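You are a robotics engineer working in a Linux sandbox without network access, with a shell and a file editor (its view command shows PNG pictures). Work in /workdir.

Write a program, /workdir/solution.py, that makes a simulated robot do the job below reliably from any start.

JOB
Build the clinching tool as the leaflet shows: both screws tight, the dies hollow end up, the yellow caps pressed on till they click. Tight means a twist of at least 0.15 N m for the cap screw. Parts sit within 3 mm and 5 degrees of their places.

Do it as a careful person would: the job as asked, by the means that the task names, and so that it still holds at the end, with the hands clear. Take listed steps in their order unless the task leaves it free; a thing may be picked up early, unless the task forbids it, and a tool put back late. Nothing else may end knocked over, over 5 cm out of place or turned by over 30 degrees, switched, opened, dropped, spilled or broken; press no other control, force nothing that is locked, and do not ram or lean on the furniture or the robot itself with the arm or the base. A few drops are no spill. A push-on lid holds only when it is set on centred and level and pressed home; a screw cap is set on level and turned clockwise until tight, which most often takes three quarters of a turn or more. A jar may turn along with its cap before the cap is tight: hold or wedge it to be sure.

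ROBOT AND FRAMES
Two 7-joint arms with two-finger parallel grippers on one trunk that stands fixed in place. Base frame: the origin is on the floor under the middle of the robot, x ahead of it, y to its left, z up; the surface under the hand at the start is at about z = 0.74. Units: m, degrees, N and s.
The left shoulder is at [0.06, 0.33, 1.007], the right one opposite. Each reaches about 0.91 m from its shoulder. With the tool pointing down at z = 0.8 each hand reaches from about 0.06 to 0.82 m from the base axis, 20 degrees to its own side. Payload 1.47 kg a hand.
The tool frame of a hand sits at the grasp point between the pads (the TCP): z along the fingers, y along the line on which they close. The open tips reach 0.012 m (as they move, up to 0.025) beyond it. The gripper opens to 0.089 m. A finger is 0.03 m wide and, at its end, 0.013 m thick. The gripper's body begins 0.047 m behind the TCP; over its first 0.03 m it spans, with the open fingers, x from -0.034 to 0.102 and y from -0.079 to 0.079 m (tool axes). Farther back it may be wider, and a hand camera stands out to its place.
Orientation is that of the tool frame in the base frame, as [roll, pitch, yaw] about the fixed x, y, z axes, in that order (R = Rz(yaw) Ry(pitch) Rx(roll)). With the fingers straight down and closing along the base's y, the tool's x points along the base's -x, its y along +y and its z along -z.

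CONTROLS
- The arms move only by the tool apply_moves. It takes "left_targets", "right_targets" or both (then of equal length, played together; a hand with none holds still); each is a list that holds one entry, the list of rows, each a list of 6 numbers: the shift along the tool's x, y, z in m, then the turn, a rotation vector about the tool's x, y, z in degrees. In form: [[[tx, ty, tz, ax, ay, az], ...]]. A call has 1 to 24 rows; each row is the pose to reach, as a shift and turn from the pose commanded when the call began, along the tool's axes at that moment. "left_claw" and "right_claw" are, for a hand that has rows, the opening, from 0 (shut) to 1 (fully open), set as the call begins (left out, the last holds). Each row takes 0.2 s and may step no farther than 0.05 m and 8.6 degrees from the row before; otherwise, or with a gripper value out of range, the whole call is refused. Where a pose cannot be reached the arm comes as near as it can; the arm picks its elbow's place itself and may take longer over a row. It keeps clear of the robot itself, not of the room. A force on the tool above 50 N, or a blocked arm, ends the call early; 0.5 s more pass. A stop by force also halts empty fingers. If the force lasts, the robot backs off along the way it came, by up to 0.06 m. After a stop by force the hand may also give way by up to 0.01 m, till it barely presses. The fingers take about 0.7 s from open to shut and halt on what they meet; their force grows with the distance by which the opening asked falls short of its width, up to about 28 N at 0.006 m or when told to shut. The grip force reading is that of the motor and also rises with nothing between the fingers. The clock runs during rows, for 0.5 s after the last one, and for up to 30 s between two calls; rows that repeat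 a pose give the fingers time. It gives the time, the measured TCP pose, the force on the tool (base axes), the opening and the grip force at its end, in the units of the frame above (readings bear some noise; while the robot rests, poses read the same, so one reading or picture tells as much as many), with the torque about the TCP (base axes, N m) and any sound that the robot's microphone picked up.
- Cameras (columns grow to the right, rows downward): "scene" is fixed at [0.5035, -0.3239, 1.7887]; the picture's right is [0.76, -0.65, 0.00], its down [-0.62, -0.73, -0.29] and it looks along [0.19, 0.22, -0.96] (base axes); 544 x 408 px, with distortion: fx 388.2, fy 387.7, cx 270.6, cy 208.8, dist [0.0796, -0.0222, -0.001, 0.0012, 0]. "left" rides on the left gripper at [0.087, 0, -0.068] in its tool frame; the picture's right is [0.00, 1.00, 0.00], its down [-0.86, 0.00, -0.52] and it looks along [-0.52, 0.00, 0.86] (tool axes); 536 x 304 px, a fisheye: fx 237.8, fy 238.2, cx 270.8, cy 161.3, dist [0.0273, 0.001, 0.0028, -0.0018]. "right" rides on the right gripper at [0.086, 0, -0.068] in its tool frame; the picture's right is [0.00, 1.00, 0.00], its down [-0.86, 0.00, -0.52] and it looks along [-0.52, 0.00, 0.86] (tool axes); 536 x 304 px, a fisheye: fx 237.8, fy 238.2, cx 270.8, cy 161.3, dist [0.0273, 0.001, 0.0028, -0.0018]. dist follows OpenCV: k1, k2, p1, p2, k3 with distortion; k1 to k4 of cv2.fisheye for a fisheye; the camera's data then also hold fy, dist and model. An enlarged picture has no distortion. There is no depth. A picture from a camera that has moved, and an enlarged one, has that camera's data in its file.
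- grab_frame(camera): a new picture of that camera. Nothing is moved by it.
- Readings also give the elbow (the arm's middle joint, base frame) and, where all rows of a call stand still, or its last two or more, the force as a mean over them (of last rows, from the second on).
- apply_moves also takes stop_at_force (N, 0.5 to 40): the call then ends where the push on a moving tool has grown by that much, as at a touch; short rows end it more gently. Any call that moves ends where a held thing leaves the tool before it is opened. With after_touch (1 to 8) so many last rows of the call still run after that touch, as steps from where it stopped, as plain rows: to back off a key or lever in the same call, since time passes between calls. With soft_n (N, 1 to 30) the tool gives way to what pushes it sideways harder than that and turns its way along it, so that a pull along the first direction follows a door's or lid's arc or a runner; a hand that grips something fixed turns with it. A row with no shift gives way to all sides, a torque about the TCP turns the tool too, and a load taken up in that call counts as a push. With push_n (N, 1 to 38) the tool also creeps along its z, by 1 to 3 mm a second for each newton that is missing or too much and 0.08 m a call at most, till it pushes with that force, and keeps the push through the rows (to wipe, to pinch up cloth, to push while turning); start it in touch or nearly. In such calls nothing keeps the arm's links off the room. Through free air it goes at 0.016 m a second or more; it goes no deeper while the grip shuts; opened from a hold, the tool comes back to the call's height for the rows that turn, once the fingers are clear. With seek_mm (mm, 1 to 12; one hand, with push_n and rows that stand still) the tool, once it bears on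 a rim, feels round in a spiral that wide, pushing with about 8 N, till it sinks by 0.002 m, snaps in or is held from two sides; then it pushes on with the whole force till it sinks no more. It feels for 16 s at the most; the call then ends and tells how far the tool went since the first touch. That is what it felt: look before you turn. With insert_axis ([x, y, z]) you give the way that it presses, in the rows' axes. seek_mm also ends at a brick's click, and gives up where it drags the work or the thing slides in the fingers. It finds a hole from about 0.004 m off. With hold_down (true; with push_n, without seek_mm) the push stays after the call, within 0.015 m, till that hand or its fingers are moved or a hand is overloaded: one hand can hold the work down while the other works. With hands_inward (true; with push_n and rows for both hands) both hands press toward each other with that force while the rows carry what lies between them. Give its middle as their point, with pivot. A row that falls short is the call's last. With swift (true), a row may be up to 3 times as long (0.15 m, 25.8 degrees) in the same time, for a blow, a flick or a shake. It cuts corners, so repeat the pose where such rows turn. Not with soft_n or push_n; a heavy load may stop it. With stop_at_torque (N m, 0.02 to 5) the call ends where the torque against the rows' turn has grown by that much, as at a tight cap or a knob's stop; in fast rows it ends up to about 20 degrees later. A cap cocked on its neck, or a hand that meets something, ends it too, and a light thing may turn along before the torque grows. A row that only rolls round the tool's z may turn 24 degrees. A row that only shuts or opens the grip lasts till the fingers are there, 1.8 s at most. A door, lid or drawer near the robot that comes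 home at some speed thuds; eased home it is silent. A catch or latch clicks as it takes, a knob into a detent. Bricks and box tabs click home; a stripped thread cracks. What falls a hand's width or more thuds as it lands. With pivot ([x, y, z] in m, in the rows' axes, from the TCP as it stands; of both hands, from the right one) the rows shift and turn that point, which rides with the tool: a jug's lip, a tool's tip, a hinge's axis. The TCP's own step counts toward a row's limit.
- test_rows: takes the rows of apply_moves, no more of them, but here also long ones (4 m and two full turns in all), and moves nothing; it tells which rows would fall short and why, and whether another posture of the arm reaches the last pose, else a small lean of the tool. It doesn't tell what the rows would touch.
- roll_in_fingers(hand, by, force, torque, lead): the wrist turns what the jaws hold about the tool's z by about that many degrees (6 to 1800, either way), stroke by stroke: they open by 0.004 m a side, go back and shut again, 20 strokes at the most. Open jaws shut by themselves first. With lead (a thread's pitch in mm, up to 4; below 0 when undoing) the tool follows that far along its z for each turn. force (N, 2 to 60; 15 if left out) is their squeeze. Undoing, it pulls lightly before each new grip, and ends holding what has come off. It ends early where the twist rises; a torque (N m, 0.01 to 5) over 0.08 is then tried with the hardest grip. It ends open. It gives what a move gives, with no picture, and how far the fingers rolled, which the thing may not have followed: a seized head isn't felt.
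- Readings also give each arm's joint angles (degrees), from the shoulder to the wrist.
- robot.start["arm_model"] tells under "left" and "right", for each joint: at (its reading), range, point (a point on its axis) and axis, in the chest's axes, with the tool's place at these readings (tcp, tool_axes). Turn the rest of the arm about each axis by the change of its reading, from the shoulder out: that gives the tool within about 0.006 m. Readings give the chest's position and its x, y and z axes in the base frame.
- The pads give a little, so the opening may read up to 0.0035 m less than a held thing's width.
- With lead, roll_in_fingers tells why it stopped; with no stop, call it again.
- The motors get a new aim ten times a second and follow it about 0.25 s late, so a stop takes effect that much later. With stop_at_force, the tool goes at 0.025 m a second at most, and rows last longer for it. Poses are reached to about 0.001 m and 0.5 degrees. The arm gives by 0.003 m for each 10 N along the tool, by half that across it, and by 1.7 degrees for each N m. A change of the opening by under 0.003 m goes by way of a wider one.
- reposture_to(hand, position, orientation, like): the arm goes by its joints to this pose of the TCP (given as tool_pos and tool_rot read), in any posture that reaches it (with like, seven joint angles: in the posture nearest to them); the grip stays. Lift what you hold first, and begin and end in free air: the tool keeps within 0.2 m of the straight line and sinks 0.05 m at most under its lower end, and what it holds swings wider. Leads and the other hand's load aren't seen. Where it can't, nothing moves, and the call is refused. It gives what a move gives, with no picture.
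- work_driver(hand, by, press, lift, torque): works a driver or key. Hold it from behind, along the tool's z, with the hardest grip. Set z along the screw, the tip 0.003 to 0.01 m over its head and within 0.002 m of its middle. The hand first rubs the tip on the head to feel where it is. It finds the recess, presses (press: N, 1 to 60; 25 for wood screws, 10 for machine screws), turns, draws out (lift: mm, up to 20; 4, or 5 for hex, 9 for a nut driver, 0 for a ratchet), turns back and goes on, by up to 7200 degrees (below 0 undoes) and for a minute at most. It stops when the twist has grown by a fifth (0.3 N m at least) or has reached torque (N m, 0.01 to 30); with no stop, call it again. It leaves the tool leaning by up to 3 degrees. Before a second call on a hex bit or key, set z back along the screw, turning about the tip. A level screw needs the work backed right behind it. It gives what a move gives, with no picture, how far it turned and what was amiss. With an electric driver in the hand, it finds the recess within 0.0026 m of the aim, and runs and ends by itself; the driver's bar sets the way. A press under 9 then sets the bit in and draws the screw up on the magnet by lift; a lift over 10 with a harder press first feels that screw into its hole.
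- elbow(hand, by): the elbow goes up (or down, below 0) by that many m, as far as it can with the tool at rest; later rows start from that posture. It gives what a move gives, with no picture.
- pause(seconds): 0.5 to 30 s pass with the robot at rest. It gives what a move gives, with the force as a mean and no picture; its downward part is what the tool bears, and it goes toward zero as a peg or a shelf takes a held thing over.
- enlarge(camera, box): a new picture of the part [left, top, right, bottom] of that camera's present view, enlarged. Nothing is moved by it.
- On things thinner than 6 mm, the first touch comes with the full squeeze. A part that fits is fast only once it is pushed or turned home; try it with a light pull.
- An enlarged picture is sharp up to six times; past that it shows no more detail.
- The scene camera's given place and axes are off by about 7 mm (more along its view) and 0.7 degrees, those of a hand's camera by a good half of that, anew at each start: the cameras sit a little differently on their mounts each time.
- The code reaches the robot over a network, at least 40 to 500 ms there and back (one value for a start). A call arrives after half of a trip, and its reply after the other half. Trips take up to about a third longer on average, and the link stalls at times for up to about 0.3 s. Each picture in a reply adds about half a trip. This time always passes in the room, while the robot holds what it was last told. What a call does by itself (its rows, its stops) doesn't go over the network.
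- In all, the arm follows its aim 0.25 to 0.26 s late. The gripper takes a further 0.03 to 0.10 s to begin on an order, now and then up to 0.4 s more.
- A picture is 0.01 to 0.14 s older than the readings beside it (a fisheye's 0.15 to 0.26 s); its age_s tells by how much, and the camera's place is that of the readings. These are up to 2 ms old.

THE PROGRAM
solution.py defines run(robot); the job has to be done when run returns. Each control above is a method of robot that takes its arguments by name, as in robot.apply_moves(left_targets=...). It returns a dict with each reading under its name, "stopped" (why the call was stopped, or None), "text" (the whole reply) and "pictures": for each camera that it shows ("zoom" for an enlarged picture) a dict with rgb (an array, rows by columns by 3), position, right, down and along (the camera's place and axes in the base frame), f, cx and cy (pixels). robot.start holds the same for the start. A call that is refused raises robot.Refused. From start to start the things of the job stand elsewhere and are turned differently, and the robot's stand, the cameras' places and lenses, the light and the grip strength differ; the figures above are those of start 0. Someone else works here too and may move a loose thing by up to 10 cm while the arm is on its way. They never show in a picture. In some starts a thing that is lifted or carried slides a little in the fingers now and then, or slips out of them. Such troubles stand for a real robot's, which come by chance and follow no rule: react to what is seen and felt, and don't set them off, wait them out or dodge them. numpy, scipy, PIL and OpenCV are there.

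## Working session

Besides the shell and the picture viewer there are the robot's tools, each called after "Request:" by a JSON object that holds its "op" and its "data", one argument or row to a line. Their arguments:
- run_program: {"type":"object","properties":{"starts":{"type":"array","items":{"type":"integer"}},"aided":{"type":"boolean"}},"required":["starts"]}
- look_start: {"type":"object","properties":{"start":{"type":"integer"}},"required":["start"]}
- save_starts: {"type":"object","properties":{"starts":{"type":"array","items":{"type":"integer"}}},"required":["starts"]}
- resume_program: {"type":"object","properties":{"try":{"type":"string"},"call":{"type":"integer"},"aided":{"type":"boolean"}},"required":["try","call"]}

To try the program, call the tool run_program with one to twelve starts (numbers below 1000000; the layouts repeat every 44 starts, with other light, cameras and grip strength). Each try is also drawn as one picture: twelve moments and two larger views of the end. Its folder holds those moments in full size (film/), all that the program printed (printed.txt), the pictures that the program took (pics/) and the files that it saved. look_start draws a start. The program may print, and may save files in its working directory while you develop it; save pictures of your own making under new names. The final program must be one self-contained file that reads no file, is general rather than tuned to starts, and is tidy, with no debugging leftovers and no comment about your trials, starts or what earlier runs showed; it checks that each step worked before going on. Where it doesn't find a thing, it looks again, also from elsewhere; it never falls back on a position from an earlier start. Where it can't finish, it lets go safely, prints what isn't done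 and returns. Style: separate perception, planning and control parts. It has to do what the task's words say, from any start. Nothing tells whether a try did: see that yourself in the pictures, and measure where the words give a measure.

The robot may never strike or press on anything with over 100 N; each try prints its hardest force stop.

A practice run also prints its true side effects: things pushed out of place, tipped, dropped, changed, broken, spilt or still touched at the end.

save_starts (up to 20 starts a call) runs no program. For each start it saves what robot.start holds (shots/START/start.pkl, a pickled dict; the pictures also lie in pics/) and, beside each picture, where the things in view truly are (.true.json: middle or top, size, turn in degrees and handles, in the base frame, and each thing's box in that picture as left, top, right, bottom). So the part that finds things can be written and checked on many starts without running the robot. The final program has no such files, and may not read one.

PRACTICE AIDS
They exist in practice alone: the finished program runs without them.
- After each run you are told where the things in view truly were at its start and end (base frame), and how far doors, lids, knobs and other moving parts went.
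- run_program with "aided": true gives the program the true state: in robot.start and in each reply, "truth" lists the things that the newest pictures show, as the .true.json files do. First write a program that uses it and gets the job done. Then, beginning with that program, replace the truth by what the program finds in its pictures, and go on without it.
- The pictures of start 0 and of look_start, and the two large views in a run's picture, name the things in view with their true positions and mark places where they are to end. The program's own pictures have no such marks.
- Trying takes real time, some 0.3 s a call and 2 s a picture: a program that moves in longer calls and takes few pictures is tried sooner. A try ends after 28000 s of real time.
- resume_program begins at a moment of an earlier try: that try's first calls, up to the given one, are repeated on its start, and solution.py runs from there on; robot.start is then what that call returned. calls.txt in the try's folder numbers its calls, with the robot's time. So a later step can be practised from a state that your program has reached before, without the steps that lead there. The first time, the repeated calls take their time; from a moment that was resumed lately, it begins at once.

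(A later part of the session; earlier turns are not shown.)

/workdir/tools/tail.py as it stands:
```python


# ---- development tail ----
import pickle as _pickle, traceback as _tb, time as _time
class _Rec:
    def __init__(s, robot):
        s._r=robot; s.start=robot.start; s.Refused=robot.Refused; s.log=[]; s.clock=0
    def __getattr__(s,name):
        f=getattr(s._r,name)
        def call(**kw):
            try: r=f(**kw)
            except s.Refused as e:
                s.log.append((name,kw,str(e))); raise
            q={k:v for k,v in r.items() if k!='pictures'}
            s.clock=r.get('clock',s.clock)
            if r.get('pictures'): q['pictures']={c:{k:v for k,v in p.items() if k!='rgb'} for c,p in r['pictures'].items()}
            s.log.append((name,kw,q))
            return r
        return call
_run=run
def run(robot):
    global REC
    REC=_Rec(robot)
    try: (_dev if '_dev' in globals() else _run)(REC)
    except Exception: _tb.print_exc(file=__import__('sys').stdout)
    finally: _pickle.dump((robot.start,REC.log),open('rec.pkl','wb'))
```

```bash
cd /workdir; cat src/f_arm.py src/g_eyes.py
```

```text
# ======================================================================================
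# Control
# ======================================================================================

class Trouble(Exception):
    """Something did not work out. The step may be tried again."""


class Missing(Exception):
    """A thing that the job needs is nowhere to be seen."""


class Blocked(Trouble):
    def __init__(self, thing):
        super().__init__(f"no hand can get at the {thing.kind.name}")


class Lost(Trouble):
    """A thing is no longer where it was known to be."""

    def __init__(self, thing, how):
        super().__init__(f"the {thing.kind.name} {how}")
        self.thing = thing


class Arm:
    """One arm. Every move is given from the measured pose, so that errors don't add up."""

    def __init__(self, robot, side, readings):
        self.robot, self.side, self.readings = robot, side, readings
        self.outward = 1 if side == "left" else -1
        self.reach = Reach(np.add(readings["chest position"], readings["arm_model"][side]["point"][0]))
        self.camera, self.lens = Camera(), readings["pictures"][side]
        self.eye = frame(CAMERA_PLACE, axes(self.tool).T @ camera_axes(self.lens))
        self.load = None            # the thing held
        self.grip = None            # its pose in the tool's axes
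        self.grasp = None
        self.sounds = ""

    @property
    def tool(self):
        turned = Rotation.from_euler("xyz", self.readings[self.side + "_tool_rot"], degrees=True)
        return frame(self.readings[self.side + "_tool_pos"], turned.as_matrix())

    @property
    def gap(self):
        return self.readings[self.side + "_finger_gap"]

    @property
    def force(self):
        return np.array(self.readings.get(self.side + "_mean force", self.readings[self.side + "_wrist_force"]))

    @property
    def torque(self):
        return np.array(self.readings[self.side + "_ft_torque"])

    def twist(self, point):
        """The torque on the tool about the vertical through a point."""
        return self.torque[2] + np.cross(origin(self.tool) - point, self.force)[2]

    def _act(self, control, **arguments):
        """Runs a control that moves the arm. Returns why it was stopped, if it was."""
        try:
            reply = getattr(self.robot, control)(**arguments)
        except self.robot.Refused as refusal:
            raise Trouble(f"the robot refused a move ({refusal})") from None
        self.readings.clear()
        self.readings.update(reply)
        self.sounds += str(reply.get("heard", ""))
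        if self.load:
            self.load.pose = self.tool @ self.grip
            if "left the tool" in (reply["stopped"] or "") or self.gap < self.grasp.widths - 0.0055:
                thing, self.load = self.load, None
                raise Lost(thing, "has slipped out of the fingers")
        return reply["stopped"]

    def _play(self, rows, gap=None, **options):
        if gap is not None:
            options[self.side + "_claw"] = float(min(gap / FULL_GAP, 1))
        return self._act("apply_moves", **{self.side + "_targets": [np.round(rows, 6).tolist()]}, **options)

    @staticmethod
    def _rows(start, poses):
        steps = inverse(start) @ np.array(poses)
        return np.c_[origin(steps), rotation_vector(axes(steps))]

    def follow(self, poses, stride=0.048, sweep=8.4, rest=0, **options):
        """Goes through poses in straight lines, then rests for some rows. Returns why it was stopped, if it was."""
        path = [self.tool]
        for pose in poses:
            count = max(1, int(np.ceil(rows_needed(path[-1], pose, stride, sweep))))
            rows = np.outer(np.arange(1, count + 1) / count, self._rows(path[-1], [pose]))
            path += list(path[-1] @ frame(rows[:, :3], rotation(rows[:, 3:])))
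        path += path[-1:] * rest
        for first in range(0, len(path) - 1, 21):
            stopped = self._play(self._rows(path[first], path[first + 1:first + 22]), **options)
            if stopped:
                return stopped
        return None

    def go(self, *poses, **options):
        """Goes through free air."""
        stopped = self.follow(poses, **options)
        if stopped:
            raise Trouble(f"the {self.side} arm was stopped ({stopped})")
        if rows_needed(self.tool, poses[-1], 0.009, 2.5) > 1:
            if np.linalg.norm(self.force) < 8:
                self.reach.refused.append(poses[-1])
            raise Trouble(f"the {self.side} arm fell short")

    def flight(self, relief, target):
        if self.load:
            load = mapped(self.grip, self.load.kind.shape.cloud)
            return self.reach.flight(relief, self.tool, target, self.grasp.widths, load)
        return self.reach.flight(relief, self.tool, target, FULL_GAP, probes(0)[0])     # whether open or shut

    def fly(self, relief, target, gap=None, **options):
        """Goes up, across and down, with a pause in each corner. The jaws open only once they are up."""
        path = self.flight(relief, target)
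        if gap and gap > self.gap + 0.004 and path[0, 2, 3] > self.tool[2, 3] + 0.005:
            self.go(path[0])
        self.go(path[0], path[0], *path[:-1], path[-2], *path[-2:], rest=2, gap=gap, **options)
        if not self.load and np.linalg.norm(self.force) > 5:
            raise Trouble(f"the {self.side} hand met something")

    def trim(self, target, tolerance=0.0006):
        """Takes out what friction in the joints leaves of the way."""
        for _ in range(4):
            error = self._rows(self.tool, [target])
            miss = origin(target) - origin(self.tool)
            if np.linalg.norm(miss * [1, 1, 0.5]) < tolerance and np.linalg.norm(error[0, 3:]) < 0.5:
                break
            self._play(np.repeat(0.75 * error, 2, 0))

    def touch(self, target, force, stride=0.002):
        """Goes slowly toward a pose until something pushes back. True if something did."""
        return bool(self.follow([target], stride, rest=2, stop_at_force=force))

    def feel(self, force, millimetres):
        """Presses straight down and feels round for the hole that the load bears beside."""
        self._play(np.zeros((3, 6)), push_n=force, seek_mm=millimetres, insert_axis=(-self.tool[2, :3]).tolist())

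    def ease(self, upward=True):
        """Gives way to the force on the tool and to the torque about the vertical."""
        twist = np.r_[self.force * [0.00015, 0.00015, 0.0003 * upward], 0, 0, 1.7 * self.torque[2]]
        self.follow([twisted(self.tool, twist, origin(self.tool))], rest=2)

    def screw(self, degrees, step, point, lead=0.0, rest=0, **options):
        """Turns the tool clockwise about the vertical through a point, and lowers it like a screw."""
        count, down = int(np.ceil(abs(degrees) / step)), -self.tool[2, :3]
        shares = np.minimum(np.arange(1, count + rest + 1) / count, 1)
        rows = np.outer(shares, np.r_[down * lead * degrees / 360, down * degrees])
        return self._play(rows, pivot=mapped(inverse(self.tool), point).tolist(), **options)

    def roll(self, degrees, lead=0.0, **options):
        """Turns the tool about its own z, and advances it like a screw."""
        count = int(np.ceil(abs(degrees) / 23))
        rows = np.outer(np.arange(1, count + 1) / count, [0, 0, lead * degrees / 360, 0, 0, degrees])
        return self._play(rows, **options)

    def set_gap(self, gap):
        self._play(np.zeros((3, 6)), gap)

    def can_follow(self, *paths):
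        """Whether the arm would get to all the poses of some paths, taken in turn."""
        poses = np.concatenate([path[np.unique(np.linspace(len(path) - 1, 0, 24 // len(paths)).round().astype(int))]
                                for path in paths])
        rows = self._rows(self.tool, poses)
        for before, after in zip(rows[:, 3:], rows[1:, 3:]):
            if np.linalg.norm(after - before) > 180:        # the turn has passed half a circle
                after -= 360 * unit(after)
        try:
            reply = self.robot.test_rows(**{self.side + "_targets": [rows.tolist()]})
        except self.robot.Refused:
            return False
        return self.side + " hand would fall short" not in reply

    def reposture(self, tool):
        """Goes by its joints to a pose high over the bench, and there has its elbow up and its wrist unwound."""
        azimuth = heading(origin(tool) - self.reach.shoulder)
        self._act("reposture_to", hand=self.side, position=origin(tool).tolist(),
                  orientation=Rotation.from_matrix(axes(tool)).as_euler("xyz", degrees=True).tolist(),
                  like=[float(-self.outward * azimuth), -15, 0, 115, 0, 80, 0])

    def back_out(self, height):
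        """From the end of its reach or of a joint, works its way up while it turns the hand upright."""
        for _ in range(12):
            if self.tool[2, 3] > height:
                return
            upright = swing(z_axis(self.tool), -UP)
            inward = 0.008 * unit((self.reach.shoulder - origin(self.tool)) * [1, 1, 0])
            twist = np.r_[inward + 0.04 * UP, unit(upright) * min(np.linalg.norm(upright), 8)]
            self.follow([twisted(self.tool, twist, origin(self.tool))])
        raise Trouble(f"the {self.side} arm is stuck")

    def raise_elbow(self):
        aside = unit(np.cross(UP, origin(self.tool) - self.reach.shoulder))
        if abs((self.readings[self.side + "_elbow"] - self.reach.shoulder) @ aside) > 0.07:
            self._act("elbow", hand=self.side, by=0.2)

    def look(self, points=None, margin=10):
        """An enlarged picture of what is round some points, or of nearly all that the camera sees."""
        size, middle = np.array(self.lens["rgb"].shape[1::-1]), np.array([self.lens["cx"], self.lens["cy"]])
        half = np.array([200, size[1] / 2])
        if points is not None:
            seen = mapped(inverse(self.tool @ self.eye), points)
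            pixels = middle + unit(seen[:, :2]) * self.lens["f"] * np.radians(angle(seen, UP))[:, None]
            middle = (pixels.min(0) + pixels.max(0)) / 2
            half = np.minimum(half, max(np.ptp(pixels, axis=0).max() / 2 + margin, 80))
        middle = np.clip(middle, half, size - half)
        box = np.r_[middle - half, middle + half].round().astype(int).tolist()
        return View(self.robot.enlarge(camera=self.side, box=box)["pictures"]["zoom"], self.camera, self.tool, self.gap)


def ring(point, radius):
    return point + radius * circle(radius, 1)


class Eyes:
    """Moves the empty hands about to look at the bench."""

    def __init__(self, arms):
        self.arms, self.bench, self.base = arms, None, None
        self.active, self.last_seen = None, {}

    @staticmethod
    def pose_of(arm, x, y, z, yaw, lean):
        return frame((x, arm.outward * y, z)) @ turn("z", arm.outward * yaw) @ turn("x", 180) @ turn("y", lean)

    def park(self, arm):
        """Takes an empty hand to its side of the bench, in a good posture."""
        home, relief = self.pose_of(arm, 0.38, 0.55, 1.1, 34, 5), Relief(self.bench.things if self.bench else [])
        if rows_needed(arm.tool, home) > 1:
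            if arm.can_follow(arm.flight(relief, home)):
                arm.fly(relief, home, gap=FULL_GAP)
            else:
                arm.back_out(1.08)
            arm.reposture(home)

    def use(self, arm):
        """Takes the other arm out of this one's way, and this one out of a corner."""
        for other in self.arms:
            if other is not arm:
                self.park(other)
        self.active = arm
        if arm.tool[2, 3] < 0.95 and not arm.can_follow(shifted(arm.tool, [0.08 * UP])):
            self.park(arm)
        arm.raise_elbow()

    def view(self, points, distance, direction=-UP, arms=None, spin=None):
        """A list with a picture of some points, or an empty one if no camera can get there."""
        relief, point = Relief(self.bench.things), (points.min(0) + points.max(0)) / 2
        for _ in range(5):
            options = [(cost + (arm is not self.active), arm, tool) for arm in arms or self.arms
                       for cost, tool in viewpoints(arm.reach, relief, arm.tool, point, distance, direction, spin)[:1]]
            if not options:
                break
            _, arm, tool = min(options, key=lambda option: option[0])
            self.use(arm)
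            if arm.can_follow(arm.flight(relief, tool)):
                arm.fly(relief, tool, gap=FULL_GAP)
                return [arm.look(points)]
            arm.reach.refused.append(tool)
        return []

    def views_round(self, points, distance, count, first=90, slant=0.42):
        """Pictures of some points from several sides."""
        sides = first + np.arange(count) * 360 / count
        return [view for side in sides for view in self.view(points, distance, mapped(turn("z", side), [slant, 0, -1]))]

    def sweep(self, xs, ys, arms=None):
        """Overlapping pictures from above."""
        views = []
        for column, y in enumerate(ys):
            for x in xs[::-1 if column % 2 else 1]:
                views += self.view(ring(np.array([x, y, TABLE_HEIGHT]), 0.215), 0.44, arms=arms)
        return views

    def find_base(self):
        """The first look, from high up: the bench, the leaflet and the base."""
        for arm in self.arms:
            arm.go(shifted(arm.tool, max(1.11 - arm.tool[2, 3], 0) * UP), gap=FULL_GAP)
        for arm in self.arms:
            arm.reposture(self.pose_of(arm, 0.42, 0.42, 1.14, 14, 10))
        views = []
        for stance in (0.48, 0.17, 1.16, -20, 40), (0.6, 0.25, 1.2, -15, 52), (0.46, 0.2, 1.2, -10, 15):
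            for arm in self.arms:
                arm.go(self.pose_of(arm, *stance), rest=2)
                views.append(arm.look())
            self.bench = Bench(table_outline(views))
            leaflet = self.bench.discover(LEAFLET, views)
            self.base = self.bench.discover(BASE, views)
            if leaflet and self.base and quality(leaflet, views, [self.base]) > 0.5:
                break
        if not leaflet or not self.base:
            raise Trouble("the base and the leaflet were not found")
        return views

    def take_stock(self):
        """Finds everything, and learns on the base how the cameras sit."""
        overview = self.find_base()
        x, y, _ = self.base.centre
        close, survey = [], []
        for arm in self.arms:
            for spin, slant in (-100, 0.4), (-30, 0), (30, 0.4), (100, 0):
                direction = slant * unit((self.base.centre - arm.reach.shoulder) * [1, 1, 0]) - UP
                close += self.view(self.base.hull, 0.28, direction, [arm], spin)
            survey += self.sweep([x - 0.07, x + 0.17], y + 0.06 + arm.outward * np.array([0.09, 0.27, 0.45]), [arm])
        if any(sum(view.camera is arm.camera for view in close) < 2 for arm in self.arms):
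            raise Trouble("the base could not be seen well enough")
        showing = [view for view in close + survey if view.contains(view.project(self.base.centre))]
        calibrate(self.base, showing, [], [(24, 16, 10, 6, 3, 2), (10, 6, 3, 2), (3, 2, 2)])
        self.bench.track(self.bench.all(LEAFLET)[0], overview)
        self.bench.complete(close + survey)
        calibrate(self.base, showing, self.bench.others(self.base), [(3, 2, 2)] * 2)

    def inspect(self, thing):
        """Looks at a doubtful thing closely from three sides, and finds its pose anew."""
        radius = thing.kind.shape.radius
        views = self.views_round(ring(thing.centre, radius + 0.015), 0.17 + radius, 3)
        thing.doubtful = False
        if not views:
            return
        self.forget(thing)
        seen = self.bench.discover(thing.kind, views, thing)
        if seen:
            seen.doubtful = False
            if seen.kind in (DIE, CAP) and abs(tilt(seen.pose) - 90) < 40:
                ends = self.views_round(ring(seen.centre, radius + 0.015), 0.17, 2, heading(z_axis(seen.pose)), 1.1)
                seen.pose = faced(seen, ends, self.bench.others(seen)).pose

    def forget(self, thing):
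        self.bench.things.remove(thing)
        self.last_seen[thing.kind] = np.r_[thing.centre[:2], TABLE_HEIGHT + 0.02]

    def searches(self, kind):
        """Sets of pictures: round where a thing of a kind was last seen, of the whole bench, and into the tool."""
        if kind in self.last_seen:
            yield self.views_round(ring(self.last_seen[kind], 0.14), 0.3, 4)
            yield self.views_round(ring(self.last_seen[kind], 0.25), 0.42, 4, 45)
        low, high = self.bench.outline.min(0), self.bench.outline.max(0)
        for shift in 0.1, 0.2:
            xs, ys = np.arange(low[0] + shift, min(high[0], 0.95), 0.2), np.arange(low[1] + shift, high[1], 0.2)
            yield self.sweep(xs, ys)
            yield self.views_round(self.base.hull, 0.24, 5, 360 * shift, 4 * shift)

    def find(self, kind):
        """All the things of a kind. First looks at whatever is in doubt, and searches for whatever is missing."""
        kinds = [other for other in KINDS if other.holds or other is kind]
        searches = {other: self.searches(other) for other in kinds}
        for _ in range(60):
            doubtful = [thing for thing in self.bench.things if thing.doubtful and thing.loose]
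            missing = [other for other in kinds if len(self.bench.all(other)) < other.count]
            if doubtful:
                self.inspect(doubtful[0])
            elif not missing:
                return self.bench.all(kind)
            elif (views := next(searches[missing[0]], None)) is None:
                raise Missing(f"a {missing[0].name} could not be found")
            else:
                self.bench.question(views)
                self.bench.complete(views, kinds)
        raise Missing("the parts could not be made out")
```

```bash
cd /workdir; cat src/h_hands.py src/i_screws.py src/j_job.py
```

```text
class Hands:
    """Picks things up and puts them down."""

    HOVER = 0.015

    def __init__(self, eyes):
        self.eyes, self.arms, self.bench = eyes, eyes.arms, eyes.bench
        self.missed = []            # poses of the tool at which a pick has failed

    def relief(self, *without):
        return Relief(self.bench.others(*without))

    def vetted(self, thing, plan):
        """The plan's move, planned again until the robot says that it reaches all of it."""
        for _ in range(8):
            move = plan()
            if not np.isfinite(move.cost):
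                break
            arm, relief, place = self.arms[move.arm], self.relief(thing), move.goal @ move.grasp.tools
            self.eyes.use(arm)
            above = stand_off(move.pick, move.grasp, thing, self.relief())
            reaching = np.concatenate([arm.flight(relief, above), [move.pick]])
            load = mapped(inverse(move.grasp.tools), thing.kind.shape.cloud)
            if not arm.can_follow(reaching):
                arm.reach.refused.append(move.pick)
            elif not arm.can_follow(reaching, arm.reach.flight(relief, move.pick, place, move.grasp.widths, load)):
                arm.reach.refused.append(place)
            else:
                return move
        raise Blocked(thing)

    def take(self, thing, plan):
        """Picks a thing up as a plan says. Returns the move. A pick that has failed twice is not planned again."""
        for _ in range(3):
            move = self.vetted(thing, plan)
            arm = self.arms[move.arm]
            try:
                if self.come_over(arm, thing, move):
                    self.grab(arm, thing, move.grasp)
                    return move
            except Lost:
                if any(rows_needed(pick, move.pick, 0.01, 10) < 1 for pick in self.missed):
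                    arm.reach.refused.append(move.pick)
                self.missed.append(move.pick)
                raise
        raise Lost(thing, "does not keep its place")

    def come_over(self, arm, thing, move):
        """Brings the open hand over a thing for a last look. True if it still lies as the move expects."""
        planned, relief = Thing(thing.kind, move.pick @ inverse(move.grasp.tools)), self.relief()
        arm.fly(relief, stand_off(move.pick, move.grasp, thing, relief), gap=jaw_gap(move.grasp))
        thing.pose = planned.pose
        if not self.bench.track(thing, [arm.look(thing.hull, 25)]):
            raise Lost(thing, "is not where it was")
        thing.pose = aligned(planned, thing.pose)
        return rows_needed(planned.pose, thing.pose, 0.005, 8) < 1

    def grab(self, arm, thing, grasp):
        pick, relief = thing.pose @ grasp.tools, self.relief()
        above = stand_off(pick, grasp, thing, relief, 0.006)
        arm.go(above, rest=1)
        arm.trim(above, 0.0012)
        if not arm.touch(pick, 5, 0.005) or rows_needed(arm.tool, pick, 0.0015, 2) < 1:
            arm.trim(pick, 0.0009)
            arm.set_gap(0)
        if not -0.004 < arm.gap - grasp.widths < 0.0015:
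            arm.set_gap(jaw_gap(grasp))
            arm.go(stand_off(pick, grasp, thing, relief), stride=0.015)
            raise Lost(thing, "could not be gripped")
        slack = mapped(inverse(arm.tool), origin(pick)) * [1, 0, 1]     # the pads have centred it
        arm.load, arm.grasp, arm.grip = thing, grasp, shifted(inverse(grasp.tools), slack)
        self.lift_clear(arm)

    def lift_clear(self, arm):
        """Lifts the load slowly out of whatever is round it."""
        cloud = mapped(arm.load.pose, arm.load.kind.shape.cloud)
        clear = shifted(arm.tool, (max(self.relief(arm.load).lift(cloud, 0.004), 0) + 0.012) * UP)
        for _ in range(3):
            if not arm.touch(shifted(arm.tool, (clear[2, 3] - arm.tool[2, 3]) * UP), 14, 0.005):
                return
            arm.ease(upward=False)
        raise Trouble(f"the {arm.load.kind.name} is caught on something")

    def bring(self, arm, goal, rise):
        """Carries the load to some way over a goal and sees there how it sits in the fingers.
        Returns the tool's pose that puts it at the goal."""
        thing = arm.load
        arm.fly(self.relief(thing), shifted(goal, (rise + self.HOVER) * UP) @ inverse(arm.grip), stride=0.035)
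        for _ in range(3):
            expected = thing.pose
            self.see_load(arm)
            goal = aligned(thing, goal)
            if rows_needed(expected, thing.pose, 0.003, 3) < 1:
                break
            if angle(z_axis(expected), z_axis(thing.pose)) > 28:
                raise Trouble(f"the {thing.kind.name} has swung round in the fingers")
            arm.go(shifted(goal, (rise + self.HOVER) * UP) @ inverse(arm.grip), rest=2, stride=0.01, sweep=4)
        return self.hover(arm, goal @ inverse(arm.grip), rise)

    def see_load(self, arm):
        fit_in_hand(arm.load, arm.look(arm.load.hull, 20), self.bench.others(arm.load))
        arm.grip = inverse(arm.tool) @ arm.load.pose

    @staticmethod
    def hover(arm, home, rise):
        arm.go(shifted(home, (rise + 0.004) * UP), rest=1, stride=0.005)
        arm.trim(shifted(home, (rise + 0.004) * UP))
        return home

    def aim_by_touch(self, arm, goal, rise):
        """Like bring, for a load whose tip bears on the rim of its seat. A camera hardly tells how far off
        the tip is, but its line of sight meets the rim's level in one point."""
        self.see_load(arm)
        thing = arm.load
        sight = origin(thing.pose) - mapped(arm.tool, CAMERA_PLACE)
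        error = np.clip(goal[2, 3] + rise - thing.pose[2, 3], -0.006, 0.006)
        arm.grip = inverse(arm.tool) @ shifted(thing.pose, sight * error / min(sight[2], -0.03))
        arm.go(shifted(arm.tool, 0.005 * UP), stride=0.005)
        return self.hover(arm, shifted(arm.tool, origin(goal) - origin(thing.pose)), rise)

    def let_go(self, arm):
        """Opens the hand without a jerk and draws it back."""
        arm.ease()
        thing, arm.load = arm.load, None
        arm.set_gap(jaw_gap(arm.grasp))
        arm.go(stand_off(arm.tool, arm.grasp, thing, self.relief()), stride=0.015, rest=2)

    def set_down(self, arm, goal):
        """Puts the load on the bench."""
        thing, home = arm.load, self.bring(arm, goal, 0.002)
        arm.touch(shifted(home, -0.01 * UP), 3)
        self.let_go(arm)
        thing.pose = rested(thing, TABLE_HEIGHT)
        thing.doubtful = not self.bench.track(thing, [arm.look(thing.hull, 25)])

    def drag(self, thing, plan):
        """Presses the shut fingertips on a thing and draws it along as a plan says."""
        move = self.vetted(thing, plan)
        arm = self.arms[move.arm]
        arm.fly(self.relief(), shifted(move.pick, 0.04 * UP), gap=0)
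        if arm.touch(shifted(move.pick, -0.006 * UP), 3, 0.003):
            end = shifted(arm.tool, origin(move.goal) - origin(thing.pose))
            arm.follow([end], stride=0.003, rest=2, push_n=5 + thing.kind.weight)
            thing.pose = move.goal
        thing.doubtful = True
        arm.go(shifted(arm.tool, 0.05 * UP), stride=0.01)

    def lower(self, arm, height, force):
        """Lowers the tool to a height for as long as that force gets it on. Returns how far short it stays."""
        def press(force):
            arm.touch(shifted(arm.tool, (height - 0.003 - arm.tool[2, 3]) * UP), force, 0.003)
            return arm.tool[2, 3] - height

        short = press(4)
        for _ in range(5):
            arm.ease(upward=False)
            before, short = short, press(force)
            if short < 0.001 or short > before - 0.0007:
                break
        return short

    def insert(self, arm, goal, step):
        """Puts the load in its seat and lets it go."""
        for attempt in range(3):
            home = self.bring(arm, goal, step.entry)
            fingers = mapped(home, np.concatenate(probes(arm.grasp.widths)[:2]))
            early = np.clip(self.relief(arm.load).lift(fingers, 0.002) + 0.004, 0, step.slack)
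            leeway, arm.sounds = (step.entry - early) / 2, ""
            short = self.lower(arm, home[2, 3] + early, step.push)
            if short > leeway and step.roomy:
                home = self.aim_by_touch(arm, goal, step.entry)
                short = self.lower(arm, home[2, 3] + early, step.push)
            if short > leeway and attempt >= (2 if step.roomy else 1):
                arm.feel(4, 3 * attempt)
                short = self.lower(arm, home[2, 3] + early, step.push)
            if short < leeway and (not step.clicks or self.click(arm)):
                if step.slides:
                    arm.trim(shifted(arm.tool, goal[:3, 0] * (goal[:3, 0] @ (origin(home) - origin(arm.tool)))))
                return self.let_go(arm)
            self.lift_clear(arm)
        raise Trouble(f"the {step.kind.name} does not go in")

    @staticmethod
    def click(arm):
        """Presses the load on until it clicks. If nothing is heard, a light pull tells whether it is fast."""
        for force in 20, 30:
            if "snap" not in arm.sounds:
                arm.touch(shifted(arm.tool, -0.015 * UP), force)
        return "snap" in arm.sounds or arm.touch(shifted(arm.tool, 0.006 * UP), 4)

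    def put_aside(self, arm):
        """Sets the load down on a free spot, wherever the present grip allows."""
        thing, relief = arm.load, self.relief(arm.load)
        grasp = Grasps(inverse(arm.grip), arm.grasp.widths, arm.grasp.bearings, arm.grasp.levers)
        for rolls in thing.kind.stages, (0,):
            for pose in plan_setting_down(arm.reach, self.bench, thing, grasp[None], rolls)[:6]:
                if arm.can_follow(arm.flight(relief, pose @ grasp.tools)):
                    return self.set_down(arm, pose)
        raise Trouble(f"there is no place for the {thing.kind.name}")

    def put_down_here(self, arm):
        thing = arm.load
        arm.touch(shifted(arm.tool, (TABLE_HEIGHT - 0.005 - thing.hull[:, 2].min()) * UP), 3 + thing.kind.weight, 0.004)
        self.let_go(arm)
        thing.doubtful = True


class Screwing:
    """Runs the screws down with the fingers and tightens them with the key."""

    TIGHT = 0.33        # N m; a good margin over what is asked

    def __init__(self, hands):
        self.hands, self.eyes, self.arms = hands, hands.eyes, hands.arms

    def run_down(self, screw, block_top):
        """Spins a screw in until its head bears. What is left, the key takes up."""
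        width, swing_back = SCREW.holds[0].width, 120
        place = np.r_[screw.pose[:2, 3], block_top + 0.004 + fingertip(width)]

        def start(arm):
            return frame(place) @ turn("z", heading(place - arm.reach.shoulder) + swing_back) @ turn("x", 180)

        arm = min(self.arms, key=lambda arm: arm.reach.strain(start(arm), 0.04) + (arm is not self.eyes.active))
        self.eyes.use(arm)
        above = shifted(start(arm), 0.02 * UP)
        if not arm.can_follow(arm.flight(self.hands.relief(), above)):
            return
        arm.fly(self.hands.relief(), above, gap=width + 0.008)
        arm.trim(above, 0.0012)
        if arm.touch(start(arm), 5, 0.004):
            raise Trouble("the fingers do not get round the screw's head")
        turned = 0
        for _ in range(11):
            arm.trim(start(arm), 0.0008)
            arm.set_gap(0)
            if abs(arm.gap - width) > 0.004:
                break
            stopped = arm.roll(2 * swing_back, THREAD_PITCH, stop_at_torque=0.1)
            stroke = (heading(start(arm)[:3, 0]) - heading(arm.tool[:3, 0]) + 20) % 360 - 20
            turned += stroke
            arm.set_gap(width + 0.008)
            if stopped and turned > 0.7 * 360 * THREAD_DEPTH / THREAD_PITCH:
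                break
            arm.roll(-stroke, THREAD_PITCH)
        arm.set_gap(width + 0.008)
        arm.go(shifted(arm.tool, 0.04 * UP), stride=0.015, rest=2)
        sunk = min(turned / 360 * THREAD_PITCH, screw.pose[2, 3] + SCREW.holds[0].bottom - block_top)
        screw.pose = shifted(screw.pose, -sunk * UP)
        seen = self.eyes.bench.find_on_seat(SCREW, screw.pose, [arm.look(screw.hull, 20)], screw)
        if seen:
            screw.pose = shifted(screw.pose, (seen.pose[2, 3] - screw.pose[2, 3]) * UP)

    def stroke(self, arm, screw):
        """Sets the key on a screw and turns it. True if that made the screw tight."""
        key, head = arm.load, mapped(screw.pose, SCREW_LENGTH * UP)
        grasp = Grasps(inverse(arm.grip), arm.grasp.widths, arm.grasp.bearings, arm.grasp.levers)
        poses, costs = stroke_costs(arm.reach, self.hands.relief(key), grasp[None], head)
        _, first, length = np.unravel_index(costs.argmin(), costs.shape)
        if not np.isfinite(costs.min()):
            raise Trouble("the key cannot be turned in this grip")
        home = self.hands.bring(arm, poses[first], 0)
        met = arm.touch(shifted(home, -0.014 * UP), 3, 0.001)
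        left, stopped = length * STROKE_STEP if met else 0, None
        while left > 0 and not stopped:
            stopped = arm.screw(min(left, 80), 4, origin(key.pose), rest=2, push_n=6, stop_at_torque=0.12)
            left -= 80
        for _ in range(14 if stopped else 0):
            if arm.twist(head) > self.TIGHT:
                break
            arm.screw(2, 1, origin(key.pose), rest=3)
        torque, tip = arm.twist(head), key.pose[2, 3]
        arm.screw(-12 * max(torque, 0) - 1, 3, origin(key.pose), rest=2)
        arm.touch(shifted(arm.tool, self.hands.HOVER * UP), 14, 0.003)
        return torque > self.TIGHT and tip < head[2] + 0.001

    def tighten(self, arm, screw):
        if not any(self.stroke(arm, screw) for _ in range(24)):
            raise Trouble("a screw does not come tight")


MISHAPS = Trouble, ValueError, IndexError, cv2.error      # a picture that makes no sense can upset the numerics


class Job:
    """The leaflet's steps in their order, each checked before the next."""

    def __init__(self, robot):
        readings = dict(robot.start)
        self.arms = [Arm(robot, side, readings) for side in ("left", "right")]
        self.reaches = [arm.reach for arm in self.arms]
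        self.eyes = Eyes(self.arms)
        self.bench = self.hands = self.screwing = None
        self.key_seat, self.tight = None, []
        self.tasks = [("look over the bench", self.take_stock), ("find all the parts", self.find_parts)]
        for step in STEPS:
            self.tasks += [(f"fit {step.kind.name} {n + 1} of {len(step.xs)}", partial(self.fit, step, x))
                           for n, x in enumerate(step.xs)]
            if step.kind is SCREW:
                self.tasks += [("run the screws down", self.run_screws_down),
                               ("tighten the screws", self.tighten_screws),
                               ("put the key back", self.return_key)]
        self.tasks.append(("check the finished tool", self.check))

    def do(self):
        while self.tasks:
            name, task = self.tasks[0]
            for tries_left in range(11, -1, -1):
                try:
                    task()
                    break
                except MISHAPS as trouble:
                    print(f"Trying to {name}: {trouble}.")
                    self.recover(trouble)
                    if not tries_left:
                        raise
            self.tasks.pop(0)
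            for reach in self.reaches:
                reach.refused.clear()

    def recover(self, trouble):
        """Empties the hands and notes what a mishap has changed."""
        if isinstance(trouble, Lost):
            self.eyes.forget(trouble.thing)
        elif self.bench and self.eyes.active:
            for thing in self.bench.things:
                thing.doubtful |= thing.loose and np.linalg.norm(thing.centre - origin(self.eyes.active.tool)) < 0.12
        for arm in self.arms:
            if arm.load:
                self.empty(arm)
        if not isinstance(trouble, Lost):
            self.withdraw()

    def empty(self, arm):
        ways = [self.holster] if arm.load.kind is KEY else []
        for way in self.hands.lift_clear, *ways, self.hands.put_aside, self.hands.put_down_here:
            try:
                if arm.load:
                    way(arm)
            except Lost as loss:
                self.eyes.forget(loss.thing)
            except MISHAPS as trouble:
                print(f"Putting a thing down: {trouble}.")

    def withdraw(self):
        """Takes the hands clear of the bench."""
        for arm in self.arms * 2:
            try:
                self.eyes.park(arm)
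            except Trouble as trouble:
                print(f"Withdrawing: {trouble}.")

    def take_stock(self):
        self.eyes.take_stock()
        self.bench, self.hands = self.eyes.bench, Hands(self.eyes)
        self.screwing = Screwing(self.hands)

    def find_parts(self):
        holder, key = self.eyes.find(HOLDER)[0], self.bench.all(KEY)[0]
        self.bench.track(holder, self.eyes.views_round(holder.hull, 0.22, 3))
        self.key_seat = frame(mapped(holder.pose, KEY_RETURN.height * UP)) @ turn("z", heading(key.pose[:3, 0]))

    def seat(self, step, x):
        """Screws and dies go by the block as it was seen to lie, all else by the base."""
        base = self.eyes.base.pose
        if step.kind in (SCREW, DIE):
            base = frame(np.r_[self.bench.all(BLOCK)[0].pose[:2, 3], base[2, 3]], axes(base))
        return base @ frame((x, 0, step.height))

    def take(self, thing, seat=None, slack=0.0):
        """Picks a thing up for its next move. If no hand can, makes room for one and returns nothing."""
        try:
            return self.hands.take(thing, partial(plan_move, self.reaches, self.bench, thing, seat, slack))
        except Blocked:
            for reach in self.reaches:
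                reach.refused.clear()
        obstacle = thing if seat is None else find_obstacle(self.reaches, self.bench, thing, seat, slack)
        if obstacle is not thing:
            return self.move_away(obstacle)
        try:
            return self.hands.drag(thing, partial(plan_drag, self.reaches, self.bench, thing))
        except Blocked:
            thing.doubtful = True
            raise

    def move_away(self, thing):
        if move := self.take(thing):
            self.hands.set_down(self.arms[move.arm], move.goal)

    def in_the_way(self, kind):
        """The loose things that lie over the seats, but for the kind that is to be fitted next."""
        for thing in self.bench.things:
            cloud = mapped(inverse(self.eyes.base.pose) @ thing.pose, thing.kind.shape.cloud)
            over = np.all(abs(cloud[:, :2]) < PLATE_SLAB.half[:2] + 0.008, 1) & (cloud[:, 2] > BASE_TOP - 0.003)
            if thing.loose and thing.kind is not kind and over.any():
                yield thing

    def fetch(self, kind, seat, slack):
        """Takes up a part in a grip in which it can be put in a seat, if need be by way of other grips."""
        for _ in range(8):
            parts = [thing for thing in self.eyes.find(kind) if thing.loose]
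            nearest = min(parts, key=lambda part: np.linalg.norm(part.centre - origin(seat)))
            if stray := next(self.in_the_way(kind), None):
                self.move_away(stray)
            elif move := self.take(nearest, seat, slack):
                if move.seated:
                    return self.arms[move.arm], move.goal
                self.hands.set_down(self.arms[move.arm], move.goal)
        raise Trouble(f"no good grip on the {kind.name} was found")

    def is_home(self, seen, seat):
        off = mapped(inverse(seat), origin(seen.pose))
        return np.hypot(*off[:2]) < 0.0012 and abs(off[2]) < 0.002 and tilt(seen.pose) < 3

    def fit(self, step, x):
        kind, seat = step.kind, self.seat(step, x)
        self.bench.vacancy = Thing(kind, seat)
        fallen_in = [thing for thing in self.eyes.find(kind) if thing.loose and self.is_home(thing, seat)]
        part = fallen_in[0] if fallen_in else self.put_in(step, seat)
        part.pose, part.fitted = frame(np.r_[part.pose[:2, 3], seat[2, 3]], axes(seat)), True
        self.bench.vacancy = None

    def put_in(self, step, seat):
        """Puts a part in a seat and sees that it is home."""
        arm, goal = self.fetch(step.kind, seat, step.slack)
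        part = arm.load
        self.hands.insert(arm, goal, step)
        seen = self.bench.find_on_seat(step.kind, seat, [arm.look(part.hull, 20)], part)
        if not seen or not self.is_home(seen, seat):
            views = self.eyes.views_round(ring(part.centre, step.kind.shape.radius + 0.01), 0.2, 3)
            seen = self.bench.find_on_seat(step.kind, seat, views, part)
        if not seen:
            raise Lost(part, "is not in its seat")
        part.pose = seen.pose
        if not self.is_home(seen, seat):
            raise Trouble(f"the {step.kind.name} is not home")
        return part

    def run_screws_down(self):
        for screw in self.bench.all(SCREW):
            self.screwing.run_down(screw, self.eyes.base.pose[2, 3] + BLOCK_TOP)

    def tighten_screws(self):
        self.return_key()       # only from there can it be taken by its handle
        key, screws = self.eyes.find(KEY)[0], [screw for screw in self.bench.all(SCREW) if screw not in self.tight]
        heads = [mapped(screw.pose, SCREW_LENGTH * UP) for screw in screws]
        move = self.hands.take(key, partial(plan_key, self.reaches, self.bench, key, heads))
        self.key_seat = aligned_twin(key, self.key_seat)
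        for screw in screws:
            self.screwing.tighten(self.arms[move.arm], screw)
            self.tight.append(screw)

    def holster(self, arm):
        key = arm.load
        self.hands.insert(arm, self.key_seat, KEY_RETURN)
        key.pose = self.key_seat
        if not self.bench.track(key, [arm.look(key.hull)]):
            raise Lost(key, "is not clearly in its holder")

    def return_key(self):
        """Makes sure that the key stands in its holder."""
        for arm in self.arms:
            if arm.load:
                self.holster(arm)
        key = self.eyes.find(KEY)[0]
        if rows_needed(key.pose, aligned_twin(key, self.key_seat), 0.008, 20) > 1:
            arm, self.key_seat = self.fetch(KEY, self.key_seat, KEY_RETURN.slack)
            self.holster(arm)

    def check(self):
        """A last look at the parts that close the tool. They hold all the others in."""
        views = self.eyes.views_round(self.eyes.base.hull + 0.06 * UP, 0.27, 3)
        for thing in self.bench.all(PLATE) + self.bench.all(CAP):
            seen = self.bench.find_on_seat(thing.kind, thing.pose, views, thing)
            if not seen or rows_needed(seen.pose, thing.pose, 0.003, 5) > 1:
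                raise Trouble(f"a {thing.kind.name} is not clearly in its place")


def run(robot):
    job = Job(robot)
    try:
        job.do()
        print("The clinching tool is built.")
    except (*MISHAPS, Missing) as trouble:
        print(f"Stopped: {trouble}. Not done: {', '.join(name for name, _ in job.tasks)}.")
    finally:
        job.withdraw()
```

```bash
cd /workdir; cat tools/dev.py; cat tools/trace.py; cat tools/verify.py; cat tools/build.sh; for s in 44 58 61; do echo == $s; cat runs/030_start$s/printed.txt | head -40; done
```

```text
import sys,glob,pickle,json,time,types
import numpy as np, cv2
sys.path.insert(0,'/workdir/tools')
def source(): return ''.join(open(f).read() for f in sorted(glob.glob('/workdir/src/*.py')))
import os
if open('/workdir/tmp/sol.py').read()!=source(): open('/workdir/tmp/sol.py.%d'%os.getpid(),'w').write(source()); os.replace('/workdir/tmp/sol.py.%d'%os.getpid(),'/workdir/tmp/sol.py')
sys.path.insert(0,'/workdir/tmp')
import sol as S
from scipy.spatial.transform import Rotation as Rot
np.set_printoptions(precision=4,suppress=True,linewidth=170)
def tool(r,h): return S.frame(r[h+'_tool_pos'],Rot.from_euler('xyz',r[h+'_tool_rot'],degrees=True).as_matrix())
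def oldviews(run,cams=None):
    cams=cams or {h:S.Camera() for h in ('left','right')}; out=[]
    for e in pickle.load(open(f'/workdir/runs/{run}/log.pkl','rb')):
        if e[0]=='pic' and e[1]!='scene':
            _,h,tag,pic,r=e; v=S.View(pic,cams[h],tool(r,h),r[h+'_finger_gap']); v.tag=tag; v.h=h; out.append(v)
    return out
PAL=np.array([[0,90,0],[160,160,160],[150,200,255],[0,255,255],[255,60,0],[0,0,255]],np.uint8)
def pic(v,things=(),sc=1,others=None):
    im=cv2.resize(np.clip(255*(v.image[...,::-1]/64/255)**0.8,0,255).astype(np.uint8),None,fx=sc,fy=sc,interpolation=cv2.INTER_CUBIC if sc>1 else cv2.INTER_AREA)
    for t in things:
        for u in v.outline(t,[o for o in (things if others is None else others) if o is not t])[1]:
            a,b=np.round((u+0.5)*sc-0.5).astype(int)
            if sc>=2: cv2.circle(im,(a,b),1,(255,0,255),-1)
            else: im[min(b,im.shape[0]-1),min(a,im.shape[1]-1)]=(255,0,255)
    return im
def crop(v,t,things=(),size=260,pad=1.4):
    c=v.project(t.centre); r=int(max(12,pad*t.kind.shape.radius*v.focal/np.linalg.norm(t.centre-S.origin(v.pose)))); sc=size/(2*r)
    M=np.array([[sc,0,size/2-c[0]*sc],[0,sc,size/2-c[1]*sc]])
    im=cv2.warpAffine(np.clip(255*(v.image[...,::-1]/64/255)**0.8,0,255).astype(np.uint8),M,(size,size),flags=cv2.INTER_CUBIC)
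    for u in v.outline(t,[o for o in things if o is not t])[1]: cv2.circle(im,tuple(np.round(M@[*u,1]).astype(int)),1,(255,0,255),-1)
    return im
def sheet(ims,cols,name='/workdir/tmp/a.png'):
    ims=list(ims)
    while len(ims)%cols: ims.append(ims[0]*0)
    cv2.imwrite(name,np.vstack([np.hstack(ims[i:i+cols]) for i in range(0,len(ims),cols)]))
def truth(s):
    th={}
    for c in ['scene','left','right']:
        for t in json.load(open(f'/workdir/shots/{s}/pics/000_{c}.true.json'))['things']: th[(t['name'],tuple(t['centre']))]=t
    return list(th.values())
class Refused(Exception): pass
def load(run):
    d=glob.glob(f'/workdir/runs/{run}*')[0] if not glob.glob(f'/workdir/runs/{run}') else f'/workdir/runs/{run}'
    start,log=pickle.load(open(d+'/rec.pkl','rb'))
    files=sorted(glob.glob(d+'/pics/*_zoom.png'),key=lambda f:int(f.split('/')[-1].split('_')[0])); k=0
    for n,kw,r in log:
        if files and isinstance(r,dict) and 'zoom' in r.get('pictures',{}):
            r['pictures']['zoom']['rgb']=cv2.imread(files[k])[...,::-1]; k+=1
    return start,log
def views(run):
    """all views of a run, with fresh cameras"""
    start,log=load(run); cams={h:S.Camera() for h in('left','right')}; last=start; out=[]
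    for i,(n,kw,r) in enumerate(log):
        if n=='enlarge':
            h=kw['camera']; v=S.View(r['pictures']['zoom'],cams[h],tool(last,h),last[h+'_finger_gap']); v.h=h; v.call=i+1; v.clock=last['clock']; v.truth=r.get('truth'); out.append(v)
        elif isinstance(r,dict) and 'left_tool_pos' in r: last=r
    return out
def stock(run):
    """overview + calibration as the program does"""
    V=views(run); b=S.Bench(S.table_outline(V[:2])); b.discover(S.LEAFLET,V[:2]); base=b.discover(S.BASE,V[:2])
    S.calibrate(base,[v for v in V[2:22] if v.contains(v.project(base.centre))],[],[(24,16,10,6,3,2),(10,6,3,2),(3,2,2)]); return V,b,base
class Replay:
    def __init__(s,run,upto=None):
        s.start,s.log=load(run); s.i=0; s.Refused=Refused; s.upto=upto or len(s.log)
    def __getattr__(s,name):
        def call(**kw):
            if s.i>=s.upto: raise KeyboardInterrupt('end')
            n,k,r=s.log[s.i]; s.i+=1
            if n!=name: raise KeyboardInterrupt(f'diverged at {s.i}: {n} vs {name}')
            if isinstance(r,str): raise Refused(r)
            return r
        return call
NAMES={'die block':'die block','clinch die':'die','guide pillar':'pillar','die spring':'spring','punch plate':'punch plate','cap screw':'cap screw','stop cap':'yellow cap','t-handle hex key':'hex key'}
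def compare(things,tr,qs=None):
    out=[]
    for t in things:
        if not t.kind.holds: continue
        c=[x for x in tr if NAMES.get(x['name'])==t.kind.name]
        x=min(c,key=lambda x:np.linalg.norm(t.centre-x['centre'])); e=(t.centre-x['centre'])*1000
        out.append('%s %s%.1f%s T%.0f/%d'%(t.kind.name.split()[-1][:5],'' if qs is None else 'q%.2f '%qs[id(t)],np.linalg.norm(e),'!!' if np.linalg.norm(e)>4 else '',S.tilt(t.pose),x['tilt']))
    return ' | '.join(out)
import os
def cached(run):
    f=f'/workdir/tmp/cal_{run}.pkl'
    if not os.path.exists(f):
        V,b,base=stock(run)
        pickle.dump(({h:next(v.camera.mount for v in V if v.h==h) for h in('left','right')},[(t.kind.name,t.pose) for t in b.things],b.outline),open(f,'wb'))
    m,th,o=pickle.load(open(f,'rb')); V=views(run)
    for v in V: v.camera.mount=m[v.h]
    b=S.Bench(o); K={k.name:k for k in (*S.KINDS,S.BASE,S.LEAFLET)}
    b.things=[S.Thing(K[n],p) for n,p in th]
    return V,b,b.all(S.BASE)[0]
def calls(run,a,b,L=None):
    start,log=L or load(run)
    for i in range(a,b+1):
        n,kw,r=log[i-1]
        if isinstance(r,str): print(i,n,'REFUSED',r[:150]); continue
        if 'left_tool_pos' not in r: print(i,n,{k:str(v)[:80] for k,v in r.items() if 'short' in k}); continue
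        h='left' if 'left_targets' in kw or kw.get('hand')=='left' else 'right'; T=tool(r,h)
        o=' '.join('%s=%s'%(k.replace('stop_at_','').replace(h+'_',''),np.round(v,2)) for k,v in kw.items() if 'targets' not in k and k not in('hand','position','orientation','like','pivot'))
        print(i,'%.0f'%r['clock'],h[0],n[:3],len(kw.get(h+'_targets',[[]])[0]),'%.4f %.4f %.4f'%tuple(T[:3,3]),'F%.1f %.1f %.1f'%tuple(r[h+'_wrist_force']),'Tz%.2f'%r[h+'_ft_torque'][2],'g%.1f/%.0f'%(r[h+'_finger_gap']*1000,r[h+'_grasp_force']),o,(r['stopped'] or '').split('): ')[-1][:40],r.get('heard',''))
def truething(v,kind,near=None):
    c=[t for t in v.truth if NAMES.get(t['name'])==kind.name]
    near=S.mapped(v.tool,[0,0,0.04]) if near is None else near
    x=min(c,key=lambda t:np.linalg.norm(np.subtract(t['centre'],near)))
    P=S.turn('z',x['yaw']); return S.Thing(kind,S.shifted(P,np.array(x['centre'])-S.mapped(P,kind.shape.centre)))
def thumb(v,things=(),size=400):
    im=pic(v,things,1); h,w=im.shape[:2]; s=size/max(h,w)
    im=cv2.resize(im,None,fx=s,fy=s,interpolation=cv2.INTER_AREA); o=np.zeros((size,size,3),np.uint8); o[:im.shape[0],:im.shape[1]]=im[:size,:size]
    cv2.putText(o,str(v.call),(4,16),0,0.55,(0,255,255),1); return o
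def at(V,c): return min(V,key=lambda v:abs(v.call-c))


# ---- development tracer ----
_TR=open('trace.txt','w')
def _t(*a):
    print('%4d %5.0f'%(len(REC.log),REC.clock),*a,file=_TR,flush=True)
def _d(a,b,basis=np.eye(3)):
    return 'd(%.1f %.1f %.1f)mm (%.1f %.1f %.1f)deg'%(*((origin(b)-origin(a))@basis*1000),*(rotation_vector(axes(b)@axes(a).T)@basis))
def _wrap(owner,name,post,pre=lambda *a,**k:None):
    f=getattr(owner,name) if not isinstance(owner,dict) else owner[name]
    def g(*a,**k):
        p=pre(*a,**k); t0=_time.process_time()
        r=f(*a,**k); m=post(r,p,*a,**k)
        if m: _t(name,m,'[%.1fs]'%(_time.process_time()-t0) if _time.process_time()-t0>3 else '')
        return r
    if isinstance(owner,dict): owner[name]=g
    else: setattr(owner,name,g)
def _desc(m,R):
    if not np.isfinite(m.cost): return 'INF'
    pl=m.goal@m.grasp.tools
    return '%s c%.1f %s w%.0f b%.0f lean%.0f/%.0f spin%.0f/%.0f'%('LR'[m.arm],m.cost,'seat' if m.seated else 'stage%s T%.0f'%(origin(m.goal)[:2].round(2),tilt(m.goal)),m.grasp.widths*1000,m.grasp.bearings*1000,angle(z_axis(m.pick),-UP),angle(z_axis(pl),-UP),R[m.arm].wrist(m.pick)[1],R[m.arm].wrist(pl)[1])
_G=globals()
for _n in('plan_move','plan_key'): _wrap(_G,_n,lambda r,p,R,b,t,*a:t.kind.name+' '+_desc(r,R))
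_wrap(Bench,'discover',lambda r,p,s,k,v,*h:k.name+(' none' if r is None else ' %s T%.0f q%.2f'%(r.centre.round(4),tilt(r.pose),quality(r,v,s.others(r)))) if r is None or r.doubtful or len(v)<15 else None)
_wrap(Bench,'track',lambda r,p,s,t,v:'%s %s q%.2f %s'%(t.kind.name,r,quality(t,v,s.others(t)),_d(p,t.pose)),lambda s,t,v:t.pose)
_wrap(_G,'fit_in_hand',lambda r,p,t,v,o:'q%.2f %s'%(r,_d(p,t.pose,axes(v.tool))),lambda t,v,o:t.pose)
_wrap(Bench,'find_on_seat',lambda r,p,s,k,seat,v,*i:k.name+(' none' if r is None else ' q%.2f %s'%(quality(r,v,s.others(*i)),_d(seat,r.pose))))
_wrap(Hands,'lower',lambda r,p,s,a,h,st:'short %.1f calls %d F%s %s'%(r*1000,len(REC.log)-p,a.force,a.sounds),lambda *a:len(REC.log))
_wrap(Arm,'feel',lambda r,p,a,*f:_d(p,a.tool),lambda a,*f:a.tool)
_wrap(Arm,'can_follow',lambda r,p,a,*x:None if r else 'NO')
_wrap(Screwing,'run_down',lambda r,p,s,t,z:'calls %d'%(len(REC.log)-p),lambda *a:len(REC.log))
_wrap(Screwing,'stroke',lambda r,p,s,a,t:'%s calls %d peak %.2f'%(r,len(REC.log)-p,max(q[a.side+'_ft_torque'][2] for n,k,q in REC.log[p:] if n=='apply_moves')),lambda *a:len(REC.log))
_wrap(Job,'recover',lambda r,p,s,t:'done',lambda s,t:_t('TROUBLE',t,'' if isinstance(t,Trouble) else _tb.format_exc()))
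_wrap(Eyes,'take_stock',lambda r,p,s:'%d things'%len(s.bench.things))
_wrap(_G,'plan_drag',lambda r,p,R,b,t:t.kind.name+' '+_desc(r,R)+('' if r.goal is None else ' '+_d(t.pose,r.goal)))
_wrap(_G,'find_obstacle',lambda r,p,R,b,t,*a:r.kind.name+(' itself' if r is t else ''))
_wrap(Hands,'aim_by_touch',lambda r,p,s,a,g,h:_d(inverse(p),inverse(a.grip),axes(inverse(a.load.pose))),lambda s,a,g,h:a.grip)
_wrap(Arm,'back_out',lambda r,p,a,h:_d(p,a.tool),lambda a,h:a.tool)
"""verify.py RUNPREFIX : for each try, close-ups of the block before the plate goes on, and of the end; torques and clicks."""
exec(open('/workdir/tools/dev.py').read())
import re
rows=[]
for d in sorted(sum([glob.glob('/workdir/runs/%s*'%a) for a in sys.argv[1:]],[])):
    run=d.split('/')[-1]
    start,log=pickle.load(open(d+'/rec.pkl','rb'))
    files=sorted(glob.glob(d+'/pics/*_zoom.png'),key=lambda f:int(f.split('/')[-1].split('_')[0]))
    enl=[i+1 for i,(n,k,r) in enumerate(log) if n=='enlarge']
    tr=open(d+'/trace.txt').read().splitlines()
    dies=[int(l.split()[0]) for l in tr if re.search(r'find_on_seat die q',l)]
    def im(call,tag):
        k=max(i for i,c in enumerate(enl) if c<=call); a=cv2.imread(files[k]); h,w=a.shape[:2]; s=240/min(h,w)
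        a=cv2.resize(a,None,fx=s,fy=s,interpolation=cv2.INTER_AREA); h,w=a.shape[:2]
        a=a[(h-240)//2:(h-240)//2+240,(w-240)//2:(w-240)//2+240].copy()
        a=np.uint8(255*(a/255.)**0.75); cv2.putText(a,tag,(3,14),0,0.5,(0,255,255),1); return a
    rows.append([im(dies[-1],run[4:]),im(enl[-2],'end')])
    print(run,'peaks',[l.split('peak')[1].split()[0] for l in tr if 'stroke True' in l],'snaps',sum('snap' in str(r.get('heard','')) for n,k,r in log if isinstance(r,dict)),'heard',sorted({str(r.get('heard')) for n,k,r in log if isinstance(r,dict) and r.get('heard')}),'maxF %.0f'%max(np.linalg.norm(r[h+'_wrist_force']) for n,k,r in log if isinstance(r,dict) and 'left_wrist_force' in r for h in('left','right')))
sheet(sum(rows,[]),4 if len(rows)<=8 else 6)
#!/bin/sh
# build.sh [extra dev file]
cat /workdir/src/*.py /workdir/tools/tail.py $1 > /workdir/solution.py
python3 -m py_compile /workdir/solution.py && echo built
== 44
Trying to fit cap screw 1 of 2: the cap screw has slipped out of the fingers.
Trying to fit cap screw 1 of 2: the cap screw could not be gripped.
Trying to fit cap screw 1 of 2: the cap screw could not be gripped.
The clinching tool is built.
== 58
Trying to fit punch plate 1 of 1: the punch plate has slipped out of the fingers.
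Trying to fit yellow cap 1 of 2: the yellow cap is not where it was.
The clinching tool is built.
== 61
Trying to fit die 2 of 2: the die has slipped out of the fingers.
Trying to fit die 2 of 2: the die has slipped out of the fingers.
Trying to fit spring 2 of 2: the spring has slipped out of the fingers.
Trying to fit punch plate 1 of 1: the punch plate has slipped out of the fingers.
The clinching tool is built.
```

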